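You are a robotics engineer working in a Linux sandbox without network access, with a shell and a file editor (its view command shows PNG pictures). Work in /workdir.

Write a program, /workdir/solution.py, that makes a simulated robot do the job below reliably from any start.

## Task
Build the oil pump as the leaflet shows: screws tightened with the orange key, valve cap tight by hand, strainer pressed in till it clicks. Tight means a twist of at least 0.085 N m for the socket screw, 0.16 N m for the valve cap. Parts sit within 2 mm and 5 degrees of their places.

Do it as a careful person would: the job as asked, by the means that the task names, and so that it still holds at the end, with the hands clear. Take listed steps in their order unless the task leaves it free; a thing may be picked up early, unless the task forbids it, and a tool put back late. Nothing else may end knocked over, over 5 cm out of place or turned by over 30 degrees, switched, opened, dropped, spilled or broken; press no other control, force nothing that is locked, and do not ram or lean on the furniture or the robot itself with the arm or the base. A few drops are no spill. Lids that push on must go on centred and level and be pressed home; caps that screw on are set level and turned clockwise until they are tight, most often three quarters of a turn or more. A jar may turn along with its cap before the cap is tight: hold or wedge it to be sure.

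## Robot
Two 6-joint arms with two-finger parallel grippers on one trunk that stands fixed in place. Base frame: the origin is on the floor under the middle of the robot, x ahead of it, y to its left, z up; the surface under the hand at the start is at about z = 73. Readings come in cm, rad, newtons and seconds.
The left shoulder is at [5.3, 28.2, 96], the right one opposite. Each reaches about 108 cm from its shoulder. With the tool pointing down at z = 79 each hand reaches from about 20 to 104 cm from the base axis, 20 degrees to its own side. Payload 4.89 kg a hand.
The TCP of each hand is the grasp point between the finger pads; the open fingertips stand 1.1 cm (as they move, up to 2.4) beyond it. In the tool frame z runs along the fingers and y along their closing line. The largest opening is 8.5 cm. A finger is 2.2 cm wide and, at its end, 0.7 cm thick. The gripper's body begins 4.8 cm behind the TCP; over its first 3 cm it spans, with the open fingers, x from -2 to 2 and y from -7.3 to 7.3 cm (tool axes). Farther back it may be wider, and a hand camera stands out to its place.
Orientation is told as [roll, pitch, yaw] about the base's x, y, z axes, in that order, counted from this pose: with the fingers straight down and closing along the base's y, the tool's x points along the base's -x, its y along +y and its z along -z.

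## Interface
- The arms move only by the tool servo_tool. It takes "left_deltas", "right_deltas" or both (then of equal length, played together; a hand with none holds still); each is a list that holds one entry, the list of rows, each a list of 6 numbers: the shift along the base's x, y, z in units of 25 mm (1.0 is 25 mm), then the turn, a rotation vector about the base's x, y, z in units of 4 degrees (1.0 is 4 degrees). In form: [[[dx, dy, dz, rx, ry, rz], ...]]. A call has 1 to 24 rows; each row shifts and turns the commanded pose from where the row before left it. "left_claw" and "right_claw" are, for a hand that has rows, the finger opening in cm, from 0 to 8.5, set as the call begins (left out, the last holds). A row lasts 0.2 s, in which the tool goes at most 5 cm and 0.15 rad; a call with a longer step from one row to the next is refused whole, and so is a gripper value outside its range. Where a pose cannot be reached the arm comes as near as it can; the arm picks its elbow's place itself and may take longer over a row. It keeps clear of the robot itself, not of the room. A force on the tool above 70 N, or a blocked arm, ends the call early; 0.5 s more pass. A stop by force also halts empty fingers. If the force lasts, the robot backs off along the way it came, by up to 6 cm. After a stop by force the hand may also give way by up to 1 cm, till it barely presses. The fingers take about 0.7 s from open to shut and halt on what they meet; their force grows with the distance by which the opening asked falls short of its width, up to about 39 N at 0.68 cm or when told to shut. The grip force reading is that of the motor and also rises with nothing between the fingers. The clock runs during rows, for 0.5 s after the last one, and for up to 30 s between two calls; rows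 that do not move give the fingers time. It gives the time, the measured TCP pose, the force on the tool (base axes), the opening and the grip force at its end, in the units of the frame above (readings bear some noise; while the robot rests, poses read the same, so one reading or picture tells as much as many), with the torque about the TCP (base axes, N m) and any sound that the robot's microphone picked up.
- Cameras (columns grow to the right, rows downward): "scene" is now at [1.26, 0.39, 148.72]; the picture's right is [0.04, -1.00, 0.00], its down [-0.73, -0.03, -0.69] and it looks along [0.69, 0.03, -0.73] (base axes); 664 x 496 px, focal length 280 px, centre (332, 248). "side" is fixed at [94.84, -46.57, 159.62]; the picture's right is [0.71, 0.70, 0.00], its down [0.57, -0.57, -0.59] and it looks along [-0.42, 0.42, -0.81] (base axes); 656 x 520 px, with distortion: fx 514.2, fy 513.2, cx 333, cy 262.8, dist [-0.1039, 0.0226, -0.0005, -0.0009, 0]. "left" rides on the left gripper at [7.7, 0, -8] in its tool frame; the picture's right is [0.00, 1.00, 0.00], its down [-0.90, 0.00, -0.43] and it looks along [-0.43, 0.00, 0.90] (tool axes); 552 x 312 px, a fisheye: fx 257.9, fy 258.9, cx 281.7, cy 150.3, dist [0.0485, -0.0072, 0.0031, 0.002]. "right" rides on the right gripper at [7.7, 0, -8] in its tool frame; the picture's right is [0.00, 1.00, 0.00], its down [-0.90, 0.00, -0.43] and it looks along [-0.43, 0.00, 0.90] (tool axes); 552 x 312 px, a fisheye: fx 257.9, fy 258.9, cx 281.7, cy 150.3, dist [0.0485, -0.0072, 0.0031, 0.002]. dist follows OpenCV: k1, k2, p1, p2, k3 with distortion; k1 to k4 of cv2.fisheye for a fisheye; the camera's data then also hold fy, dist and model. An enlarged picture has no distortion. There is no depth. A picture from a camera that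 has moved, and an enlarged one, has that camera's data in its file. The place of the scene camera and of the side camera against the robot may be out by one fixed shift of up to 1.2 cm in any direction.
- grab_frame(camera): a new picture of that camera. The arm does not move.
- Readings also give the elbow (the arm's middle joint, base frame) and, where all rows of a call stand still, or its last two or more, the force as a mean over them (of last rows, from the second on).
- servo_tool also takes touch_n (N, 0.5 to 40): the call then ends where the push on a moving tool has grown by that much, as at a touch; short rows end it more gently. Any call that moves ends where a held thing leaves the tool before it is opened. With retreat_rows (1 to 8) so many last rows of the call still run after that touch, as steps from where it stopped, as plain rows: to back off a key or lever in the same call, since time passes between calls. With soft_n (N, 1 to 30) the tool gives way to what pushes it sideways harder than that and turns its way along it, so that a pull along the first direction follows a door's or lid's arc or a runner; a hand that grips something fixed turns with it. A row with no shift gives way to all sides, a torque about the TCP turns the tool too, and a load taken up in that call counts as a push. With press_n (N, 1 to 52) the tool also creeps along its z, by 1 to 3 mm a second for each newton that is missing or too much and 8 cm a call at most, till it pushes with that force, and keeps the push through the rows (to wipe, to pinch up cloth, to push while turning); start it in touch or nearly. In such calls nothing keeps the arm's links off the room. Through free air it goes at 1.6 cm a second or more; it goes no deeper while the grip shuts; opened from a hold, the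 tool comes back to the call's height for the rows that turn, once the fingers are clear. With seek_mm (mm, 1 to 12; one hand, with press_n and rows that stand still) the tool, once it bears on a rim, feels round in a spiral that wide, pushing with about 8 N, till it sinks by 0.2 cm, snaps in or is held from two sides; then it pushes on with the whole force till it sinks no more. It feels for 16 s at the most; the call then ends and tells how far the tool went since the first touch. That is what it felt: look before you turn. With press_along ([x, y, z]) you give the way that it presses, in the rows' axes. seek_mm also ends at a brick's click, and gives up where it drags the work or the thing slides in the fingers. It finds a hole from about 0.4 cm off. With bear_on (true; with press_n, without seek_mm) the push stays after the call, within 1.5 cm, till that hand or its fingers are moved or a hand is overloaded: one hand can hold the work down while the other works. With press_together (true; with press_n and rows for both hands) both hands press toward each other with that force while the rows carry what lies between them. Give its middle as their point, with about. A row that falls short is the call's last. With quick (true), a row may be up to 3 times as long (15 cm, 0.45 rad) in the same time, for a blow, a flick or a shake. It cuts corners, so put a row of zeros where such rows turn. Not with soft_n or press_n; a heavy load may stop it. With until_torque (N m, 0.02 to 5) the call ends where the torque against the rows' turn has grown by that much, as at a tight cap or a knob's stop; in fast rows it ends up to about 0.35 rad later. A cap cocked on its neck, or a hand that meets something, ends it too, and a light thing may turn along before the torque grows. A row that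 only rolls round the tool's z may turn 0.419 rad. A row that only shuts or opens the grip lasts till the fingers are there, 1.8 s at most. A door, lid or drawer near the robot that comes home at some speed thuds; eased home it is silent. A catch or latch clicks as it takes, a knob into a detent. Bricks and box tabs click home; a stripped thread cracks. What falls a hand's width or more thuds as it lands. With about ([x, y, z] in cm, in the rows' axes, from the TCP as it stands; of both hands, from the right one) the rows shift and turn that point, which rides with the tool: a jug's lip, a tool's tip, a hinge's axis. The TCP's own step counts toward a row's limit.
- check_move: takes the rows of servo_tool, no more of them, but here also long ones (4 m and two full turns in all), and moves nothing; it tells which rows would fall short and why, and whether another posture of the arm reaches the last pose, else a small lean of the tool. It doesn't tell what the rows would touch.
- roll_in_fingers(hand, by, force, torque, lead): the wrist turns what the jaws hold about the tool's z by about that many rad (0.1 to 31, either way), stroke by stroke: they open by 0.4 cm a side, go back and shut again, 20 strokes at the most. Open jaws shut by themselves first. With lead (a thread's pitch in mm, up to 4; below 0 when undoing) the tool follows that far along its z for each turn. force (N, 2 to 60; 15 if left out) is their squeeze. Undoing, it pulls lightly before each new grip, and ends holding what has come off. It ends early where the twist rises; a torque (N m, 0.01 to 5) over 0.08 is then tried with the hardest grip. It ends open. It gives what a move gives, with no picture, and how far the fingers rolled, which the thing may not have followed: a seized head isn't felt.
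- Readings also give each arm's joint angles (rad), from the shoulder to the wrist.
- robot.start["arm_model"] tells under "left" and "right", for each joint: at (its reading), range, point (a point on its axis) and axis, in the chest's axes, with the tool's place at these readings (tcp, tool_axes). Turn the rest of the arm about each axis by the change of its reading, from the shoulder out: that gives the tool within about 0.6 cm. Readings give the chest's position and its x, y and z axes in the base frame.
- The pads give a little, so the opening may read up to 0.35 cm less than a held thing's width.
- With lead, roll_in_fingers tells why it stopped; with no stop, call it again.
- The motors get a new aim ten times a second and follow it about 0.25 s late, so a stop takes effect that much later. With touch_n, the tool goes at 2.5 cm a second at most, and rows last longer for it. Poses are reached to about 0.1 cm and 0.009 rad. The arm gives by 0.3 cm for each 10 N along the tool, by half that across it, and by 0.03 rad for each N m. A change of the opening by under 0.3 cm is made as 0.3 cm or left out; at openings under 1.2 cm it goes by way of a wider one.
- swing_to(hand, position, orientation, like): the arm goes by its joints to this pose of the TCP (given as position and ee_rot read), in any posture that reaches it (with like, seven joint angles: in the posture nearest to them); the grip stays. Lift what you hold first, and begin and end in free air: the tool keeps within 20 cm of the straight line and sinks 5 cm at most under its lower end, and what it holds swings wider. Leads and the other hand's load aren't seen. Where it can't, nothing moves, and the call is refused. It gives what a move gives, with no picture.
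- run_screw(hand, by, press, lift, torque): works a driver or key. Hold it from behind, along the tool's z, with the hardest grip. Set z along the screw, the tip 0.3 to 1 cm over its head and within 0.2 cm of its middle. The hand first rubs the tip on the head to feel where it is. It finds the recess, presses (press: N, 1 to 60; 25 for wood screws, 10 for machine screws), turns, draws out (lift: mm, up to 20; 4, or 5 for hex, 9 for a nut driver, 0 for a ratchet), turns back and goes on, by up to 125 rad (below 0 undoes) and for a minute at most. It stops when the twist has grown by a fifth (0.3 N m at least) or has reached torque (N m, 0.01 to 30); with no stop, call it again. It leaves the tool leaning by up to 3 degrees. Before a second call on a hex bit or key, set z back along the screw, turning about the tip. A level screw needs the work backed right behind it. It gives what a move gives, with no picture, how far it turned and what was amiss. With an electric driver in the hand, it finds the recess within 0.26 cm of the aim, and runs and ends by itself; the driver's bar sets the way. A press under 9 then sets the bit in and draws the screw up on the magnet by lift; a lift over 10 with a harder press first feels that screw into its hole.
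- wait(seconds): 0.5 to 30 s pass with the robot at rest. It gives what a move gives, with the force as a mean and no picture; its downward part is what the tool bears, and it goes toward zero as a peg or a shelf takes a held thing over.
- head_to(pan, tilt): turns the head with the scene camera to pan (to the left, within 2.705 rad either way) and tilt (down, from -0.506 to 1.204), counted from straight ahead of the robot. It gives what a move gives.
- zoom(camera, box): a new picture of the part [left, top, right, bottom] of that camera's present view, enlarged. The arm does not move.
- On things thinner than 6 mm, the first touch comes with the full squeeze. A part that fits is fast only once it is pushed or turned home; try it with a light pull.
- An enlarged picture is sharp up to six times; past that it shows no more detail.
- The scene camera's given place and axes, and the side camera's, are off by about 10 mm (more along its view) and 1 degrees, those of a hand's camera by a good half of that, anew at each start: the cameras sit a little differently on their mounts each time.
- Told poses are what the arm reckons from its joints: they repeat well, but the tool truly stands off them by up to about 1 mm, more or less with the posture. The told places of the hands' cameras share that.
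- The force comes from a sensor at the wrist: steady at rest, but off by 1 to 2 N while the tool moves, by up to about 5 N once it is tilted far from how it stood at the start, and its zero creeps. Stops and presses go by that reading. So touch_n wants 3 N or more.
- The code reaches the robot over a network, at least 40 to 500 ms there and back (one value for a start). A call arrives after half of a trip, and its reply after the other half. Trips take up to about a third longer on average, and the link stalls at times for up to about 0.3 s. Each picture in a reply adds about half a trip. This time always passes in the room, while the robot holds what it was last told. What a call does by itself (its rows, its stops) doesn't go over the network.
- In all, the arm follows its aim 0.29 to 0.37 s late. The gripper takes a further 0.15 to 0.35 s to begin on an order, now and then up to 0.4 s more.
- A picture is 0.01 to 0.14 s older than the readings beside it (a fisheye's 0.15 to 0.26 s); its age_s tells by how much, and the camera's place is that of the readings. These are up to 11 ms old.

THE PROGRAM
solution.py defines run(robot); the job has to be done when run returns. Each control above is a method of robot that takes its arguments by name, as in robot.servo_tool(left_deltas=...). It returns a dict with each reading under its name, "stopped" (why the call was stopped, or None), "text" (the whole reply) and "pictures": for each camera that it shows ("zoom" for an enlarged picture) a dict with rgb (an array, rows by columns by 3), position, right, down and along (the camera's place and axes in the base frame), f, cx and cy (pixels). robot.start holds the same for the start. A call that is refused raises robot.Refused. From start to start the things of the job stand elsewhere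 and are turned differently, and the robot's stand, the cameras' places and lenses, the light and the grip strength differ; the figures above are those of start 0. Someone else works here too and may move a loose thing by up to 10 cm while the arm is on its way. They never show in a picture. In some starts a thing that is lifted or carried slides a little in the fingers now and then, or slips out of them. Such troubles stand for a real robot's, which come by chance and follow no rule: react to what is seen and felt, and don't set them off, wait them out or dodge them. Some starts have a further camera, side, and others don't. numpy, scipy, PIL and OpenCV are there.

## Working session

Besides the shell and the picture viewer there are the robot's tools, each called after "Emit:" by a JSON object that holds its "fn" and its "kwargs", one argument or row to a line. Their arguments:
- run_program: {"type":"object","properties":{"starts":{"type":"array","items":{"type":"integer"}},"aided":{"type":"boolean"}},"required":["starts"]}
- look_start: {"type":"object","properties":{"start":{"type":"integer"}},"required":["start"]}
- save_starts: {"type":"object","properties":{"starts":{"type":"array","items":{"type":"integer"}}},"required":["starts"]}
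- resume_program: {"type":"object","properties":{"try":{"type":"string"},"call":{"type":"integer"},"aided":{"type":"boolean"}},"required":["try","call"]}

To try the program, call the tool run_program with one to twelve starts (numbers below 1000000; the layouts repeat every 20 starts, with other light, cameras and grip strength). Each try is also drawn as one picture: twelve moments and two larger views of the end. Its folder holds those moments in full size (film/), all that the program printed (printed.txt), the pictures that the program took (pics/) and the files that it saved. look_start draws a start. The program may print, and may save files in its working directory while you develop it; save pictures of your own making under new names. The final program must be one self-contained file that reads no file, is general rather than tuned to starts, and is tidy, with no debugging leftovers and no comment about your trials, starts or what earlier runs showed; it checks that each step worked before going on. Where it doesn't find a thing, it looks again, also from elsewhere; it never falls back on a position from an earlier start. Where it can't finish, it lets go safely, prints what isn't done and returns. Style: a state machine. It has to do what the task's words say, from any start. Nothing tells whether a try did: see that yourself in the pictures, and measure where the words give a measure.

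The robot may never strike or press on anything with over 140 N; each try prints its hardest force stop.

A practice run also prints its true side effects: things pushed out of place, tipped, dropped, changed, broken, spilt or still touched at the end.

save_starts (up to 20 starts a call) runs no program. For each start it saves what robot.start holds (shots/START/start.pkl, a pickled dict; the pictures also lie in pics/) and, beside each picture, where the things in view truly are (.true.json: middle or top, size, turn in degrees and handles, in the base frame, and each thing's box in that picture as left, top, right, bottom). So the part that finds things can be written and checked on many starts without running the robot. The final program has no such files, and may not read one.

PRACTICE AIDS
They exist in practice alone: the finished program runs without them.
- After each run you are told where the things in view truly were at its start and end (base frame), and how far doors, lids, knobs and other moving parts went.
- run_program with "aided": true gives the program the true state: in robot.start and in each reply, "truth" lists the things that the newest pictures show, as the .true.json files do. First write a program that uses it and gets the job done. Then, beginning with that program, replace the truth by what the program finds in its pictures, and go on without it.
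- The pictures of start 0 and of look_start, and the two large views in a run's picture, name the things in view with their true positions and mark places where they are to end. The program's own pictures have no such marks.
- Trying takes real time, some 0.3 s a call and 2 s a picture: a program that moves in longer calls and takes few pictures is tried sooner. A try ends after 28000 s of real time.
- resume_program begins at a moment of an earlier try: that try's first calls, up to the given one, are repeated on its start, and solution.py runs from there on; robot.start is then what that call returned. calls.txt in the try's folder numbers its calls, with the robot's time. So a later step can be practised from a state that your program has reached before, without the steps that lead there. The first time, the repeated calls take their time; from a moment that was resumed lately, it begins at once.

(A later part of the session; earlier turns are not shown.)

```bash
cd /workdir && ls && wc -l src/* && cat mk.sh && cat src/a_geometry.py src/b_things.py
```

```text
__pycache__
dev
mk.sh
mont.py
pics
runs
shots
solution.py
src
src_old
start0
tab.py
v
   323 src/a_geometry.py
    63 src/b_things.py
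   199 src/c_vision.py
   210 src/d_arm.py
   184 src/e_search.py
   323 src/f_bench.py
   147 src/g_grips.py
   143 src/h_finder.py
   178 src/i_hands.py
   202 src/j_fitter.py
   284 src/k_job.py
  2256 total
#!/bin/bash
cd /workdir; cat src/*.py > solution.py; for f in "$@"; do cat dev/$f.py >> solution.py; done; python3 -m py_compile solution.py; rm -rf runs/*/pics
"""Builds the oil pump of the leaflet with two arms and their hand cameras.

Lengths are in cm, angles in rad, forces in N. A pose is a 4 x 4 matrix in the
base frame. Each part's own z axis points the way that is up in the finished
pump, and its origin lies in the middle of its lower end.
"""
import collections
import contextlib
import copy
import enum
import functools
import itertools

import cv2
import numpy as np
from numpy.lib.stride_tricks import sliding_window_view
from scipy import ndimage
from scipy.spatial.transform import Rotation

X, Y, Z = np.eye(3)


class Setback(Exception):
    """Something did not work out; the message says how."""


class NotFound(Setback):
    """A part is nowhere on the table."""


class PumpMoved(Setback):
    """The pump has to be found anew."""


# ------------------------------------------------------------------ geometry

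def unit(v):
    v = np.asarray(v, float)
    return v / np.maximum(np.linalg.norm(v, axis=-1, keepdims=True), 1e-12)


def rot(vector):
    return Rotation.from_rotvec(vector).as_matrix()


def rotvec(matrix):
    return Rotation.from_matrix(matrix).as_rotvec()


def pose(axes=None, origin=(0, 0, 0)):
    T = np.eye(4)
    if axes is not None:
        T[:3, :3] = axes
    T[:3, 3] = origin
    return T


def shift(x=0.0, y=0.0, z=0.0):
    return pose(origin=(x, y, z))


def inv(T):
    return pose(T[:3, :3].T, -T[:3, :3].T @ T[:3, 3])


def apply(T, points):
    return np.asarray(points, float) @ T[:3, :3].T + T[:3, 3]


def moved(T, by):
    return shift(*by) @ T


def turned(T, vector, about):
    """The pose T after a turn by the rotation vector about a point."""
    R = rot(vector)
    return pose(R, about - R @ about) @ T


def frame(z, x=X):
    """Axes with this z, and an x as near as can be to the given one."""
    z = unit(z)
    y = np.cross(z, x)
    y = unit(y if np.linalg.norm(y) > 1e-6 else np.cross(z, np.roll(x, 1)))
    return np.column_stack([np.cross(y, z), y, z])


def bearing(azimuth, tilt=np.pi / 2):
    """The direction that leans from the vertical by tilt, toward the azimuth."""
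    return np.array([np.cos(azimuth) * np.sin(tilt), np.sin(azimuth) * np.sin(tilt), np.cos(tilt)])


def angle(a, b):
    return float(np.arccos(np.clip(unit(a) @ unit(b), -1, 1)))


def turn_between(a, b):
    """The angle by which two poses are turned against each other."""
    return float(np.arccos(np.clip((np.sum(a[:3, :3] * b[:3, :3]) - 1) / 2, -1, 1)))


def halfway(a, b):
    step = inv(a) @ b
    return a @ pose(rot(rotvec(step[:3, :3]) / 2), step[:3, 3] / 2)


def heading(T):
    return float(np.arctan2(T[1, 0], T[0, 0]))


def spread(low, high, step):
    """The middles of equal pieces, at most step long, between low and high."""
    count = max(1, int(np.ceil((high - low) / step - 1e-9)))
    return low + (high - low) * (np.arange(count) + 0.5) / count


def grid(*axes):
    return np.stack(np.meshgrid(*axes, indexing='ij'), -1)


def arc(x, y, z, radius, step, first=0.0, last=2 * np.pi):
    """Points and tangents along a level circle."""
    a = spread(first, last, min(step / radius, 0.4))
    points = np.column_stack([x + radius * np.cos(a), y + radius * np.sin(a), np.full(len(a), z)])
    return points, np.column_stack([-np.sin(a), np.cos(a), 0 * a])


def segment(start, end, step):
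    """Points and tangents along a straight edge."""
    start, way = np.asarray(start, float), np.subtract(end, start)
    length = np.linalg.norm(way)
    points = start + spread(0, length, step)[:, None] * way / length
    return points, np.tile(way / length, (len(points), 1))


def joined(pieces):
    return tuple(np.concatenate(column) for column in zip(*pieces))


class Post:
    """An upright cylinder with bevelled ends."""

    def __init__(self, radius, z0, z1, stuff=None, bevel=(0.0, 0.0), at=(0.0, 0.0), edged=True):
        self.radius, self.z0, self.z1, self.stuff = radius, z0, z1, stuff
        self.bevel, self.at, self.edged = bevel, np.array(at, float), edged
        self.low = np.array([at[0] - radius, at[1] - radius, z0])
        self.high = np.array([at[0] + radius, at[1] + radius, z1])

    def distance(self, p):
        side = np.hypot(p[..., 0] - self.at[0], p[..., 1] - self.at[1]) - self.radius
        below, above = self.z0 - p[..., 2], p[..., 2] - self.z1
        end = np.maximum(below, above)
        d = np.where((side > 0) & (end > 0), np.hypot(side, end), np.maximum(side, end))
        if any(self.bevel):
            cut = np.maximum(below + self.bevel[0], above + self.bevel[1]) + side
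            d = np.maximum(d, cut * 0.7071)
        return d

    def edges(self, step):
        rims = {(self.z0, self.radius - self.bevel[0]), (self.z0 + self.bevel[0], self.radius),
                (self.z1, self.radius - self.bevel[1]), (self.z1 - self.bevel[1], self.radius)}
        return [arc(*self.at, z, r, step) for z, r in sorted(rims)]

    def flanks(self, eye, step):
        """The two lines along which the eye grazes the cylinder."""
        way = eye[:2] - self.at
        far = np.linalg.norm(way)
        if far < 1.05 * self.radius or far < 0.12 * abs(eye[2] - self.z1):
            return []
        lines = []
        for sign in (-1, 1):
            a = np.arctan2(way[1], way[0]) + sign * np.arccos(self.radius / far)
            x, y = self.at + self.radius * np.array([np.cos(a), np.sin(a)])
            lines.append(segment((x, y, self.z0 + self.bevel[0]), (x, y, self.z1 - self.bevel[1]), step))
        return lines

    def surface(self, step):
        inner = self.radius - max(self.bevel)
        low, high = self.z0 + self.bevel[0], self.z1 - self.bevel[1]
        rings = [(z, self.radius) for z in np.linspace(low, high, int((high - low) / step) + 2)]
        rings += [(z, r) for z in (self.z0, self.z1) for r in spread(0, inner, step)]
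        return np.concatenate([arc(*self.at, z, r, step)[0] for z, r in rings])


class Block:
    """A box along the axes; its upright edges may be rounded."""

    def __init__(self, xs, ys, zs, stuff=None, corner=0.0, edged=True):
        self.low, self.high = np.array([xs, ys, zs], float).T
        self.stuff, self.corner, self.edged = stuff, corner, edged

    def distance(self, p):
        q = np.abs(p - (self.low + self.high) / 2) - (self.high - self.low) / 2
        a, b, end = q[..., 0] + self.corner, q[..., 1] + self.corner, q[..., 2]
        side = np.where((a > 0) & (b > 0), np.hypot(a, b), np.maximum(a, b)) - self.corner
        return np.where((side > 0) & (end > 0), np.hypot(side, end), np.maximum(side, end))

    def edges(self, step):
        (x0, y0, z0), (x1, y1, z1), c = self.low, self.high, self.corner
        lines = [segment((x0 + c, y, z), (x1 - c, y, z), step) for y in (y0, y1) for z in (z0, z1)]
        lines += [segment((x, y0 + c, z), (x, y1 - c, z), step) for x in (x0, x1) for z in (z0, z1)]
        if not c:
            lines += [segment((x, y, z0), (x, y, z1), step) for x in (x0, x1) for y in (y0, y1)]
        return lines

    def flanks(self, eye, step):
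        return []

    def surface(self, step):
        counts = np.ceil((self.high - self.low) / step).astype(int) + 1
        points = grid(*map(np.linspace, self.low, self.high, counts)).reshape(-1, 3)
        return points[((points == self.low) | (points == self.high)).any(1)]


class Bar(Block):
    """A box with all its edges rounded."""

    def distance(self, p):
        q = np.abs(p - (self.low + self.high) / 2) - (self.high - self.low) / 2 + self.corner
        return np.linalg.norm(np.maximum(q, 0), axis=-1) + np.minimum(q.max(-1), 0) - self.corner

    def edges(self, step):
        return []

    def flanks(self, eye, step):
        core = Block(*zip(self.low + self.corner, self.high - self.corner))
        points, tangents = joined(core.edges(step))
        across = self.corner * unit(np.cross(tangents, points - eye))
        lines = [(points + across, tangents), (points - across, tangents)]
        return [(p[self.distance(p) > -1e-3], t[self.distance(p) > -1e-3]) for p, t in lines]


class Shape:
    """A rigid thing made of posts and blocks; marks are further edges on it, such as holes."""

    def __init__(self, solids, marks=(), step=0.2):
        self.solids, self.step = solids, step
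        self.round = all(isinstance(s, Post) and not s.at.any() for s in solids)
        self.low = np.min([s.low for s in solids], 0)
        self.high = np.max([s.high for s in solids], 0)
        self.middle = (self.low + self.high) / 2
        self.reach = float(np.linalg.norm(self.high - self.low) / 2)
        self.marks = list(marks)
        self._edges, self._surface, self._looks = None, {}, {}

    def distance(self, points):
        return np.minimum.reduce([s.distance(points) for s in self.solids])

    def surface(self, step):
        """Points on the outside."""
        if step not in self._surface:
            points = np.concatenate([s.surface(step) for s in self.solids])
            self._surface[step] = points[self.distance(points) > -1e-3]
        return self._surface[step]

    def hides(self, points, eye, margin=-0.012):
        """Which points lie behind this shape, seen from the eye."""
        way = unit(eye - points)
        with np.errstate(divide='ignore', invalid='ignore'):
            a, b = (self.low - 0.3 - points) / way, (self.high + 0.3 - points) / way
        enter = np.maximum(np.nanmax(np.minimum(a, b), 1), 0.03)
        leave = np.minimum(np.nanmin(np.maximum(a, b), 1), np.linalg.norm(eye - points, axis=1) - 2.5)
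        hidden, crossing = np.zeros(len(points), bool), leave > enter
        if crossing.any():
            t = enter[crossing, None] + (leave - enter)[crossing, None] * np.linspace(0, 1, 26) ** 1.6
            samples = points[crossing, None] + t[..., None] * way[crossing, None]
            hidden[crossing] = self.distance(samples).min(1) < margin
        return hidden

    def outline(self, eye):
        """Points and tangents of the edges that the eye sees."""
        edged = [s for s in self.solids if s.edged]
        if self._edges is None:
            self._edges = joined([e for s in edged for e in s.edges(self.step)] + self.marks)
        points, tangents = joined([self._edges] + [f for s in edged for f in s.flanks(eye, self.step)])
        seen = ~self.hides(points, eye)
        return points[seen], tangents[seen]

    def look(self, way):
        """How the shape looks from a direction: its outline, and by stuff the points on it and around it."""
        key = tuple(np.round(unit(way) * 9).astype(int))
        if key not in self._looks:
            axes, line = frame(key), np.linspace(-1, 1, 33) * self.reach
            rays = self.middle + grid(1.2 * line, 1.2 * line, -line).reshape(-1, len(line), 3) @ axes.T
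            gaps = np.array([s.distance(rays) for s in self.solids])
            gap = gaps.min(0)
            first = np.arange(len(rays)), np.maximum(gap, 0).argmin(1)
            stuff = np.array([s.stuff for s in self.solids])[gaps.argmin(0)[first]]
            nearest = gap.min(1) / self.reach
            on, around = nearest < -0.03, (nearest > 0.07) & (nearest < 0.18)
            patches = {name: (rays[first][on & (stuff == name)], rays[first][around & (stuff == name)])
                       for name in set(stuff[on])}
            self._looks[key] = self.outline(self.middle + 25 * axes[:, 2]), patches
        return self._looks[key]


class Body:
    """A shape at a pose."""

    def __init__(self, shape, T):
        self.shape, self.T = shape, T

    @property
    def middle(self):
        return apply(self.T, self.shape.middle)

    @property
    def axis(self):
        return self.T[:3, 2]

    @property
    def bottom(self):
        return float(apply(self.T, self.shape.surface(0.2))[:, 2].min())

    def at(self, T):
        return Body(self.shape, T)

    def distance(self, points):
        return self.shape.distance(apply(inv(self.T), points))

    def hides(self, points, eye, margin):
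        back = inv(self.T)
        return self.shape.hides(apply(back, points), apply(back, eye), margin)


# -------------------------------------------------------------------- things

FACE = 4.6
COVER_THICKNESS = 0.8
GEAR_SEATS = (-1.5, 0.0), (1.5, 0.0)
PIN_HOLES = (-3.6, 1.9), (3.6, 1.9)
SCREW_HOLES = (-3.8, -1.9), (3.8, -1.9), (0.0, 2.2)
VALVE, INLET = (-6.4, 0.0), (6.6, 0.0)
PLATE_TOP = 1.4
BOARD_TOP = 0.9

PUMP = Shape(
    [Block((-9, 9), (-5.5, 5.5), (0, PLATE_TOP), 'blue'),
     Block((-4.6, 4.6), (-2.8, 2.8), (1.4, FACE), 'steel', corner=1.0),
     Block((-1.2, 1.2), (-5.0, 5.0), (1.4, 2.3), 'steel', edged=False),
     Block((-6, 6), (-0.8, 0.8), (1.4, 3.6), 'steel', edged=False),
     Post(1.4, 1.4, 5.15, 'steel', at=VALVE), Post(1.0, 5.15, 6.0, 'steel', at=VALVE, edged=False),
     Post(1.4, 1.4, 5.6, 'steel', at=INLET)],
    [arc(*at, FACE, 0.405, 0.13) for at in PIN_HOLES] + [arc(*at, FACE, 0.3, 0.1) for at in SCREW_HOLES]
    + [arc(x, y, FACE, 1.785, 0.3, np.arctan2(0, x) - 1.9, np.arctan2(0, x) + 1.9) for x, y in GEAR_SEATS]
    + [arc(*VALVE, 6.0, 0.615, 0.2), arc(*INLET, 5.6, 0.81, 0.2)], step=0.4)

COVER = Shape(
    [Block((-4.6, 4.6), (-2.8, 2.8), (0, COVER_THICKNESS), 'green', corner=1.0)]
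    + [Post(1.05, COVER_THICKNESS, 1.3, 'green', at=at) for at in GEAR_SEATS],
    [arc(*at, z, 0.42, 0.13) for at in PIN_HOLES for z in (0, COVER_THICKNESS)]
    + [arc(*at, z, 0.33, 0.1) for at in SCREW_HOLES for z in (0, COVER_THICKNESS)]
    + [arc(*at, z, 0.63, 0.2) for at in GEAR_SEATS for z in (0, 1.3)], step=0.3)


def gear_shape(height, stuff):
    return Shape([Post(0.6, 0, 1.0, 'steel', (0.12, 0)), Post(0.6, 2.6, height, 'steel', (0, 0.12)),
                  Post(1.14, 1.0, 2.6, stuff, edged=False), Post(1.7, 1.12, 2.48, stuff, edged=False)],
                 [arc(0, 0, z, 1.14, 0.15) for z in (1.0, 2.6)], step=0.13)


LONG_GEAR = gear_shape(6.4, 'steel')
SHORT_GEAR = gear_shape(4.2, 'black')
PIN = Shape([Post(0.395, 0, 2.4, 'brass', (0.11, 0.11))], step=0.1)
SCREW = Shape([Post(0.29, 0, 1.3, 'black', (0.08, 0)), Post(0.5, 1.3, 1.9, 'black', (0, 0.04))], step=0.07)
PLUNGER = Shape([Post(0.6, 0, 1.4, 'steel', (0.1, 0.1)), Post(0.3, 1.4, 4.4, 'steel', (0, 0.06))], step=0.13)
SPRING = Shape([Post(0.53, 0, 3.2, 'red')], step=0.11)
CAP = Shape([Post(1.5, 0, 2.6, 'brass', (0, 0.15))], [arc(0, 0, 0, 0.95, 0.2)], step=0.2)
STRAINER = Shape([Post(0.7, 0, 1.2, 'steel', (0.12, 0)), Post(1.0, 1.2, 2.6, 'black'),
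                  Post(2.1, 2.6, 4.0, 'black', (0.2, 0.2)), Post(1.8, 3.7, 4.005, 'steel', edged=False)], step=0.18)
KEY = Shape([Post(0.27, 0, 8.6, 'steel'), Bar((-3.6, 3.6), (-0.8, 0.8), (8.6, 10.2), 'orange', corner=0.4)], step=0.2)
KEY_POST = Shape([Post(1.0, BOARD_TOP, 4.9, 'wood')], [arc(0, 0, 4.9, 0.375, 0.1)], step=0.2)
KEY_POST_ON_BOARD = shift(7.0, 4.0)


def board_shape(rings, others=()):
    return Shape([Block((-12.5, 12.5), (-12, 12), (0, BOARD_TOP), 'wood'), *others]
                 + [Post(radius, BOARD_TOP, top, 'wood', at=at) for at, radius, top in rings], step=0.5)


GEAR_BOARD = board_shape([((-7, 3), 1.4, 1.9), ((8.5, 2), 1.3, 1.9), ((-4.5, -6.5), 1.25, 1.7),
                          ((1, -6.5), 1.3, 1.7), ((8.5, -6.5), 1.3, 1.9)])
COVER_BOARD = board_shape([((x, -7), 1.08, 1.7) for x in (-9, -4)] + [((x, -7), 0.92, 1.7) for x in (1, 5.5, 10)],
                          [Block((x - 0.4, x + 0.4), (2.3, 6.7), (BOARD_TOP, 1.7), 'wood') for x in (-8, -3)])
LEAFLET_LEAN = np.radians(30)
LEAFLET = Shape([Block((0, 0.6), (-21, 21), (0, 30), 'paper')], step=1.0)
```

```bash
cd /workdir && cat src/c_vision.py src/d_arm.py
```

```text
# -------------------------------------------------------------------- vision

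# Each stuff's log(red / green) and log(blue / green), counted from the mat's, and how widely these scatter.
HUES = {'mat': (0, 0, 0.04, 0.04), 'wood': (0.34, -0.23, 0.06, 0.08), 'shade': (0.46, -0.42, 0.07, 0.09),
        'blue': (-0.06, 0.25, 0.06, 0.07), 'steel': (0.14, 0.06, 0.055, 0.1), 'brass': (0.45, -0.95, 0.16, 0.25),
        'green': (-0.4, -0.22, 0.12, 0.1), 'red': (1.1, -0.08, 0.3, 0.13), 'orange': (0.9, -0.78, 0.1, 0.2),
        'yellow': (0.27, -1.25, 0.05, 0.25)}


class View:
    """A picture with the pose and lens of its camera; hand is the gripper that may block it."""

    def __init__(self, rgb, T, f, centre, white, fisheye=None, hand=None):
        self.rgb, self.T, self.f, self.centre = rgb, T, f, np.asarray(centre, float)
        self.white, self.fisheye, self.hand = white, fisheye, hand
        self._tones, self._stuffs = None, None

    @property
    def eye(self):
        return self.T[:3, 3]

    @property
    def tones(self):
        """The picture, smoothed, with the shadows lifted."""
        if self._tones is None:
            self._tones = cv2.GaussianBlur(np.sqrt((self.rgb + np.float32(4)) / np.float32(259)), (0, 0), 0.9)
        return self._tones

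    def likeness(self, stuff):
        """For each pixel, how likely it shows this stuff."""
        if self._stuffs is None:
            logs = np.log((cv2.GaussianBlur(self.rgb.astype(np.float32), (0, 0), 0.9) + 3) / np.float32(self.white))
            red, green, blue = cv2.split(logs)
            odds = {name: (1 + (((red - green - u) / du) ** 2 + ((blue - green - v) / dv) ** 2) / 6) ** -4 / (du * dv) ** 0.5
                    for name, (u, v, du, dv) in HUES.items()}
            total = sum(odds.values())
            share = {name: value / total for name, value in odds.items()}
            share['wood'] += share.pop('shade')
            around = ndimage.percentile_filter(cv2.resize(green, (32, 32), interpolation=cv2.INTER_AREA), 60, 13)
            lighter = green - cv2.resize(around, green.shape[::-1])
            dark, bright = np.clip((-lighter - 0.35) / 0.4, 0, 1), np.clip((lighter - 0.25) / 0.3, 0, 1)
            share['black'] = dark * (share['steel'] + share['blue'] + 0.4 * (share['mat'] + share['wood']))
            share['paper'] = share['steel'] * (green > -0.1)
            share['steel'] *= 1 - 0.6 * dark - 0.6 * bright
            share['grey'] = np.minimum(share['steel'] + share['black'], 1)
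            self._stuffs = {name: (255 * value).astype(np.uint8) for name, value in share.items()}
        return self._stuffs[stuff] / np.float32(255)

    def silhouette(self, bodies):
        """A mask of the pixels that the bodies cover."""
        mask = np.zeros(self.rgb.shape[:2], np.uint8)
        for body in bodies:
            for solid in body.shape.solids:
                points = apply(body.T, solid.surface(0.3 * np.linalg.norm(solid.high - solid.low)))
                points = points[apply(inv(self.T), points)[:, 2] > 1]
                if len(points) > 2:
                    corners = np.clip(self.project(points), -4000, 4000).round().astype(np.int32)
                    cv2.fillConvexPoly(mask, cv2.convexHull(corners), 1)
        return mask

    def corrected(self, error):
        """The same picture, with its camera moved by error in the camera's own frame."""
        view = copy.copy(self)
        view.T = self.T @ error
        return view

    def relative_to(self, T):
        """The same picture, with its camera told in the frame T."""
        hand = self.hand and self.hand.at(inv(T) @ self.hand.T)
        return View(self.rgb, inv(T) @ self.T, self.f, self.centre, self.white, self.fisheye, hand)

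    def project(self, points):
        c = apply(inv(self.T), points)
        if self.fisheye is None:
            flat = c[..., :2] / np.maximum(c[..., 2:], 1e-3)
        else:
            off = np.maximum(np.hypot(c[..., 0], c[..., 1]), 1e-9)
            a = np.arctan2(off, c[..., 2])
            flat = c[..., :2] * (a * np.polyval([*self.fisheye[::-1], 1], a * a) / off)[..., None]
        return flat * self.f + self.centre - 0.5

    def within(self, pixels, border=2):
        height, width = self.rgb.shape[:2]
        return ((pixels >= border) & (pixels < (width - 1 - border, height - 1 - border))).all(-1)

    def shows(self, points, blockers=()):
        """Which points lie in the picture with nothing in front of them."""
        seen = self.within(self.project(points))
        for body in [*blockers, *filter(None, [self.hand])]:
            if seen.any():
                seen[seen] = ~body.hides(points[seen], self.eye, 0.03)
        return seen

    def sample(self, image, pixels):
        pixels = np.clip(pixels, -9, 9999).astype(np.float32)
        return cv2.remap(image, pixels[..., 0], pixels[..., 1], cv2.INTER_LINEAR, borderMode=cv2.BORDER_REPLICATE)

    def outline(self, body, blockers=()):
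        """The body's visible edge points and tangents, in its own frame."""
        points, tangents = body.shape.outline(apply(inv(body.T), self.eye))
        seen = self.shows(apply(body.T, points), blockers)
        return points[seen], tangents[seen]

    def edge_offsets(self, points, tangents, reach):
        """For edge points of a model: how far (cm) the nearest edge of the picture lies across each.

        Returns the offsets, a weight for each, and the directions in space that they are measured along.
        """
        rays = points - self.eye
        across = unit(np.cross(tangents, rays))
        pixels = self.project(points)
        along = unit(self.project(points + 0.01 * tangents) - pixels)
        normal = along[:, ::-1] * (1, -1)
        scale = ((self.project(points + 0.01 * across) - pixels) * normal).sum(1) / 0.01
        span = int(np.clip(reach * np.median(np.abs(scale)), 2.5, 60)) + 3
        steps = np.arange(-span, span + 1)
        line = pixels[:, None] + normal[:, None] * steps[:, None]
        before, on, after = (self.sample(self.tones, line + k * along[:, None]) for k in (-1.5, 0, 1.5))
        mean = (before + on + after) / 3
        slope = np.linalg.norm(mean[:, 2:] - mean[:, :-2], axis=2) / 2
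        sideways = np.linalg.norm(after - before, axis=2)[:, 2:-2] / 3
        left, mid, right = slope[:, :-2], slope[:, 1:-1], slope[:, 2:]
        quality = (mid >= left) * (mid > right) * (sideways < 0.7 * mid) * mid ** 2 / (mid ** 2 + 0.011 ** 2)
        best = (quality * (1 + 8 * mid) * np.exp(-(steps[2:-2] / (span - 2)) ** 2 * 1.5)).argmax(1)
        left, mid, right, quality = (a[np.arange(len(best)), best] for a in (left, mid, right, quality))
        found = steps[2:-2][best] + np.clip(0.5 * (left - right) / np.minimum(left - 2 * mid + right, -1e-9), -0.5, 0.5)
        usable = self.within(pixels) & (np.abs(scale) > 1e-3)
        return found / np.where(usable, scale, 1), quality * usable, across


def robust_step(jacobian, offsets, weights, tolerance, stiffness, pull):
    """The least-squares step that heeds only the offsets that agree, held back by a spring."""
    step = np.zeros(jacobian.shape[1])
    for width in (2.0, 1.4, 1.0):
        w = weights / (1 + ((offsets - jacobian @ step) / (width * tolerance)) ** 2) ** 2 / (3 * tolerance) ** 2
        step = np.linalg.solve((jacobian.T * w) @ jacobian + stiffness, (jacobian.T * w) @ offsets + pull)
    return step


def reaches(first, last=0.05):
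    """Search widths that narrow from the first to the last."""
    return [*np.geomspace(first, last, int(np.log(max(first / last, 1)) / np.log(1.4)) + 2), last]


def fit(body, views, slack, blockers=(), give=(1, 1, 1, 0.5, 0.5, 0.5), axes=np.eye(3), about=None):
    """Moves a body till its edges lie on those of the pictures; returns it and the share of edges that agree.

    slack is how far it may be off. give tells, for shifts along and turns about the axes, how far the
    given pose is in doubt.
    """
    about = body.shape.middle if about is None else about
    T, total, outlines = body.T, np.zeros(6), []
    stiffness = np.diag(np.asarray(give, float) ** -2)
    finest = max(0.04, 2.2 * min(np.linalg.norm(v.eye - body.middle) / v.f for v in views))
    agree = 0.0
    for index, reach in enumerate(reaches(max(slack, finest), finest)):
        if index % 3 == 0:
            outlines = [(view, *view.outline(body.at(T), blockers)) for view in views]
        centre, rows = apply(T, about), []
        for view, points, tangents in outlines:
            if len(points):
                points = apply(T, points)
                offsets, weights, across = view.edge_offsets(points, tangents @ T[:3, :3].T, reach)
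                rows.append((np.hstack([across @ axes, np.cross(points - centre, across) @ axes]), offsets, weights))
        if not rows:
            return body, 0.0
        jacobian, offsets, weights = joined(rows)
        step = robust_step(jacobian, offsets, weights, 0.4 * reach, stiffness, -stiffness @ total)
        total += step
        T = moved(turned(T, axes @ step[3:], centre), axes @ step[:3])
        agree = float(np.mean(weights * np.exp(-((offsets - jacobian @ step) / (0.7 * reach)) ** 2)))
    return body.at(T), agree


def calibrate(pump, views, slack, blockers=()):
    """Finds the pump's pose together with the error of the camera's mount; returns both and the agreement."""
    T, error, total = pump.T, np.eye(4), np.zeros(10)
    stiffness = np.diag(np.array([1, 1, 0.15, 0.1, 0.5, 0.5, 0.5, 0.015, 0.015, 0.015]) ** -2.0)
    told, views = views, [view.corrected(error) for view in views]
    outlines = [view.outline(pump, blockers) for view in views]
    for reach in reaches(slack, 0.07) + [0.07] * 2:
        rows = []
        for view, (points, tangents) in zip(views, outlines):
            if not len(points):
                return pump, np.eye(4), 0.0
            points = apply(T, points)
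            offsets, weights, across = view.edge_offsets(points, tangents @ T[:3, :3].T, reach)
            rows.append((np.hstack([across, np.cross(points - T[:3, 3], across)[:, 2:], -across @ view.T[:3, :3],
                                    -np.cross(points - view.eye, across) @ view.T[:3, :3]]), offsets, weights))
        jacobian, offsets, weights = joined(rows)
        step = robust_step(jacobian, offsets, weights, 0.4 * reach, stiffness, -stiffness @ total)
        total += step
        T = moved(turned(T, step[3] * Z, T[:3, 3]), step[:3])
        error = error @ pose(rot(step[7:]), step[4:7])
        for view, first in zip(views, told):
            view.T = first.T @ error
    return pump.at(T), error, float(np.mean(weights * np.exp(-((offsets - jacobian @ step) / 0.05) ** 2)))


# ---------------------------------------------------------------------- arms

HAND_DOWN = np.diag([-1.0, 1.0, -1.0])
FULL_OPEN = 8.5
PAD_HALF_WIDTH = 1.1
SPIN_LIMIT = 2.98
STANDOFF = 3.5


def fingertip(opening):
    """How far the fingertips stand beyond the TCP."""
    return np.sqrt(5.71 ** 2 - (opening / 2 - 0.5) ** 2) - 3.25


def hand_shape(opening, camera=True):
    """The gripper, with or without its camera, in the tool frame."""
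    half, tip = opening / 2, fingertip(opening)
    solids = [Post(4.0, -24.0, -7.8), Block((-2.0, 2.0), (-4.2, 4.2), (-7.8, -4.8))]
    solids += [Block((3.5, 9.8), (-2.3, 2.3), (-11.0, -6.6))] * camera
    for inner, outer, wide, z0, z1 in ((0.0, 0.72, PAD_HALF_WIDTH, tip - 3.75, tip),
                                       (0.7, 1.4, 0.8, tip - 3.75, tip - 0.58),
                                       (1.4, 2.0, 0.8, tip - 3.75, tip - 2.4),
                                       (-0.1, 3.3, 1.95, tip - 6.0, tip - 3.7),
                                       (-1.0, 5.6 - 0.6 * half, 1.95, -9.5, tip - 6.0)):
        for sign in (-1, 1):
            solids.append(Block((-wide, wide), sorted((sign * (half + inner), sign * (half + outer))), (z0, z1)))
    return Shape(solids)


@functools.lru_cache(None)
def finger_ends(opening):
    """A few points on the outer edges of the fingertips."""
    pads = grid(np.linspace(-1, 1, 6) * PAD_HALF_WIDTH, (0, 0.72), [0])
    sides = grid((-PAD_HALF_WIDTH, PAD_HALF_WIDTH), (0, 0.72), (-0.5, -1.0))
    backs = grid(np.linspace(-0.8, 0.8, 4), [1.4], [-0.58])
    points = np.concatenate([p.reshape(-1, 3) for p in (pads, sides, backs)]) + (0, opening / 2, fingertip(opening))
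    return np.concatenate([points, points * (1, -1, 1)])


@functools.lru_cache(None)
def hand_balls(opening):
    """Balls (centres, radii) that cover the outside of the hand, finely so at the fingertips."""
    pieces = []
    for solid in hand_shape(opening).solids:
        step, radius = (0.3, 0.0) if solid.low[2] > -3.2 else (0.8, 0.15) if solid.low[2] > -10 else (1.6, 0.6)
        points = solid.surface(step)
        pieces.append((points, np.full(len(points), radius)))
    return joined(pieces)


class Link:
    """The connection to the robot; keeps the newest readings and counts the clicks heard."""

    def __init__(self, robot):
        self.robot, self.readings, self.clicks = robot, dict(robot.start), 0

    def call(self, control, **arguments):
        try:
            reply = getattr(self.robot, control)(**arguments)
        except self.robot.Refused as refusal:
            raise Setback(f'{control} was refused: {refusal}') from refusal
        self.readings.update(reply)
        sounds = reply['text'].partition('heard:')[2].partition('\n')[0]
        self.clicks += 'snap' in sounds or 'click' in sounds
        return reply

    def play(self, paths, claws=None, rest=0, **options):
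        """Leads arms through their lists of tool poses, one pose a row; returns the last reply."""
        rows = {}
        for arm, path in paths.items():
            poses = [arm.pose] + list(path)
            rows[arm] = [[*((b[:3, 3] - a[:3, 3]) / 2.5), *(np.degrees(rotvec(b[:3, :3] @ a[:3, :3].T)) / 4)]
                         for a, b in zip(poses, poses[1:])]
        count = max(map(len, rows.values())) + rest
        for first in range(0, count, 24):
            arguments = dict(options)
            for arm, steps in rows.items():
                padded = steps + [[0.0] * 6] * (count - len(steps))
                arguments[arm.side + '_deltas'] = [np.array(padded[first:first + 24]).tolist()]
                if first == 0 and (claws or {}).get(arm) is not None:
                    arguments[arm.side + '_claw'] = float(np.clip(claws[arm], 0, FULL_OPEN))
            reply = self.call('servo_tool', **arguments)
            if reply['stopped']:
                break
        return reply


class Arm:
    """One arm: its readings, its kinematics and its camera."""

    def __init__(self, link, side):
        self.link, self.side = link, side
        self.sign = 1 if side == 'left' else -1
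        self.mount_error = np.eye(4)
        self.white = np.ones(3)
        self.load, self.load_width = None, 0.0
        lens = link.robot.start['pictures'][side]
        self.told_mount = inv(self.pose) @ pose(frame(lens['along'], lens['right']), lens['position'])
        model = link.readings['arm_model'][side]
        point, across, tool = np.array(model['point']), np.array(model['axis'][1]), np.array(model['tool_axes'])[:, 2]
        flat = point - np.outer((point - point[0]) @ across, across)
        self.shoulder = point[0] + link.readings['chest position']
        self.upper_arm = np.linalg.norm(flat[3] - flat[1])
        self.forearm = np.linalg.norm(flat[4] - flat[3])
        self.side_offset = (point[5] - point[0]) @ across
        self.hand_length = (model['tcp'] - point[5]) @ tool
        self.wrist_length = np.linalg.norm(model['tcp'] - self.hand_length * tool - point[5])

    def reading(self, name):
        return np.array(self.link.readings[f'{self.side}_{name}'])

    @property
    def pose(self):
        return pose(Rotation.from_euler('xyz', self.reading('ee_rot')).as_matrix() @ HAND_DOWN, self.reading('position'))

    @property
    def opening(self):
        return float(self.reading('width'))

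    @property
    def holds(self):
        """Whether the fingers are still shut on the load."""
        return bool(self.load) and abs(self.opening - self.load_width) < 0.3

    @property
    def held(self):
        """The load, where it is in the room."""
        return self.load.at(self.pose @ self.load.T)

    @property
    def fingers(self):
        return Body(hand_shape(self.opening, False), self.pose)

    @property
    def camera(self):
        """The camera's pose in the tool frame."""
        return self.told_mount @ self.mount_error

    def wrist(self, position, along):
        """The wrist's centre, the normal of the arm's plane and the axis of the middle wrist joint."""
        centre = position - self.hand_length * along
        out = centre - self.shoulder
        pan = np.arctan2(out[1], out[0]) - np.arcsin(np.clip(self.side_offset / np.hypot(*out[:2]), -1, 1))
        across = bearing(pan + np.pi / 2)
        return centre, across, unit(np.cross(along, across))

    def spin(self, T):
        """The angle of the last joint at this tool pose."""
        forward = self.wrist(T[:3, 3], T[:3, 2])[2]
        return float(np.arctan2(T[:3, 1] @ -forward, T[:3, 0] @ -forward))

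    def posed(self, position, along=-Z, spin=0.0):
        """The tool pose with the fingers along a direction and the last joint at an angle."""
        position, along = np.asarray(position, float), unit(along)
        return pose(frame(along, -self.wrist(position, along)[2]) @ rot(-spin * Z), position)

    def links(self, T):
        """Balls (centres, radii) that enclose the forearm and wrist, or None where T is out of reach."""
        centre, across, forward = self.wrist(T[:3, 3], T[:3, 2])
        inner = centre - self.wrist_length * forward
        outer = inner - self.side_offset * across
        span = outer - self.shoulder
        far = np.linalg.norm(span)
        ahead = np.cross(across, Z)
        if (not 22 < far < 0.97 * (self.upper_arm + self.forearm) or span @ ahead < 12 or forward @ ahead < -0.3
                or abs(T[:3, 2] @ across) > 0.93 or abs(self.spin(T)) > SPIN_LIMIT):
            return None
        run = (self.upper_arm ** 2 - self.forearm ** 2 + far ** 2) / (2 * far)
        elbow = self.shoulder + (run * span + np.sqrt(self.upper_arm ** 2 - run ** 2) * np.cross(span, across)) / far
        centres = np.concatenate([np.linspace(elbow, outer, 8), np.linspace(outer, inner, 4)[1:],
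                                  np.linspace(inner, centre, 4)[1:], [centre - 2 * T[:3, 2]]])
        return centres, np.full(len(centres), 6.0)

    def between(self, start, goal, stride=4.2, turn=0.135):
        """Tool poses, a row apart, that lead straight from start to goal without overrunning the last joint."""
        spins = self.spin(start), self.spin(goal)
        swing = angle(start[:3, 2], goal[:3, 2]) + abs(spins[1] - spins[0])
        count = int(max(1, np.linalg.norm(goal[:3, 3] - start[:3, 3]) / stride + 0.999, 0.7 * swing / turn))
        while True:
            path = [self.posed((1 - t) * start[:3, 3] + t * goal[:3, 3], (1 - t) * start[:3, 2] + t * goal[:3, 2],
                               (1 - t) * spins[0] + t * spins[1]) for t in np.arange(1, count + 1) / count]
            largest = max(map(turn_between, [start] + path, path))
            if largest <= turn * 1.05 or count > 90:
                return path
            count = int(count * largest / turn) + 1

    def grip(self, opening, rows=1):
        self.link.play({self: []}, {self: opening}, rest=rows)
        return self.opening

    def picture(self, reply, name):
        picture = reply['pictures'][name]
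        told = pose(frame(picture['along'], picture['right']), picture['position'])
        return View(picture['rgb'], told @ self.mount_error, picture['f'], (picture['cx'], picture['cy']),
                    self.white, picture.get('dist'), self.fingers)

    def wide_view(self):
        return self.picture(self.link.call('grab_frame', camera=self.side), self.side)

    def close_view(self, point, radius):
        """An enlarged picture of what lies within the radius of a point."""
        lens = self.link.robot.start['pictures'][self.side]
        whole = View(lens['rgb'], self.pose @ self.camera, lens['f'], (lens['cx'], lens['cy']), self.white, lens['dist'])
        half = float(np.clip(lens['f'] * radius / np.linalg.norm(point - whole.eye), 46, 150))
        height, width = lens['rgb'].shape[:2]
        u, v = np.clip(whole.project(point), half, (width - half, height - half))
        box = [int(u - half), int(v - half), int(u + half), int(v + half)]
        return self.picture(self.link.call('zoom', camera=self.side, box=box), 'zoom')
```

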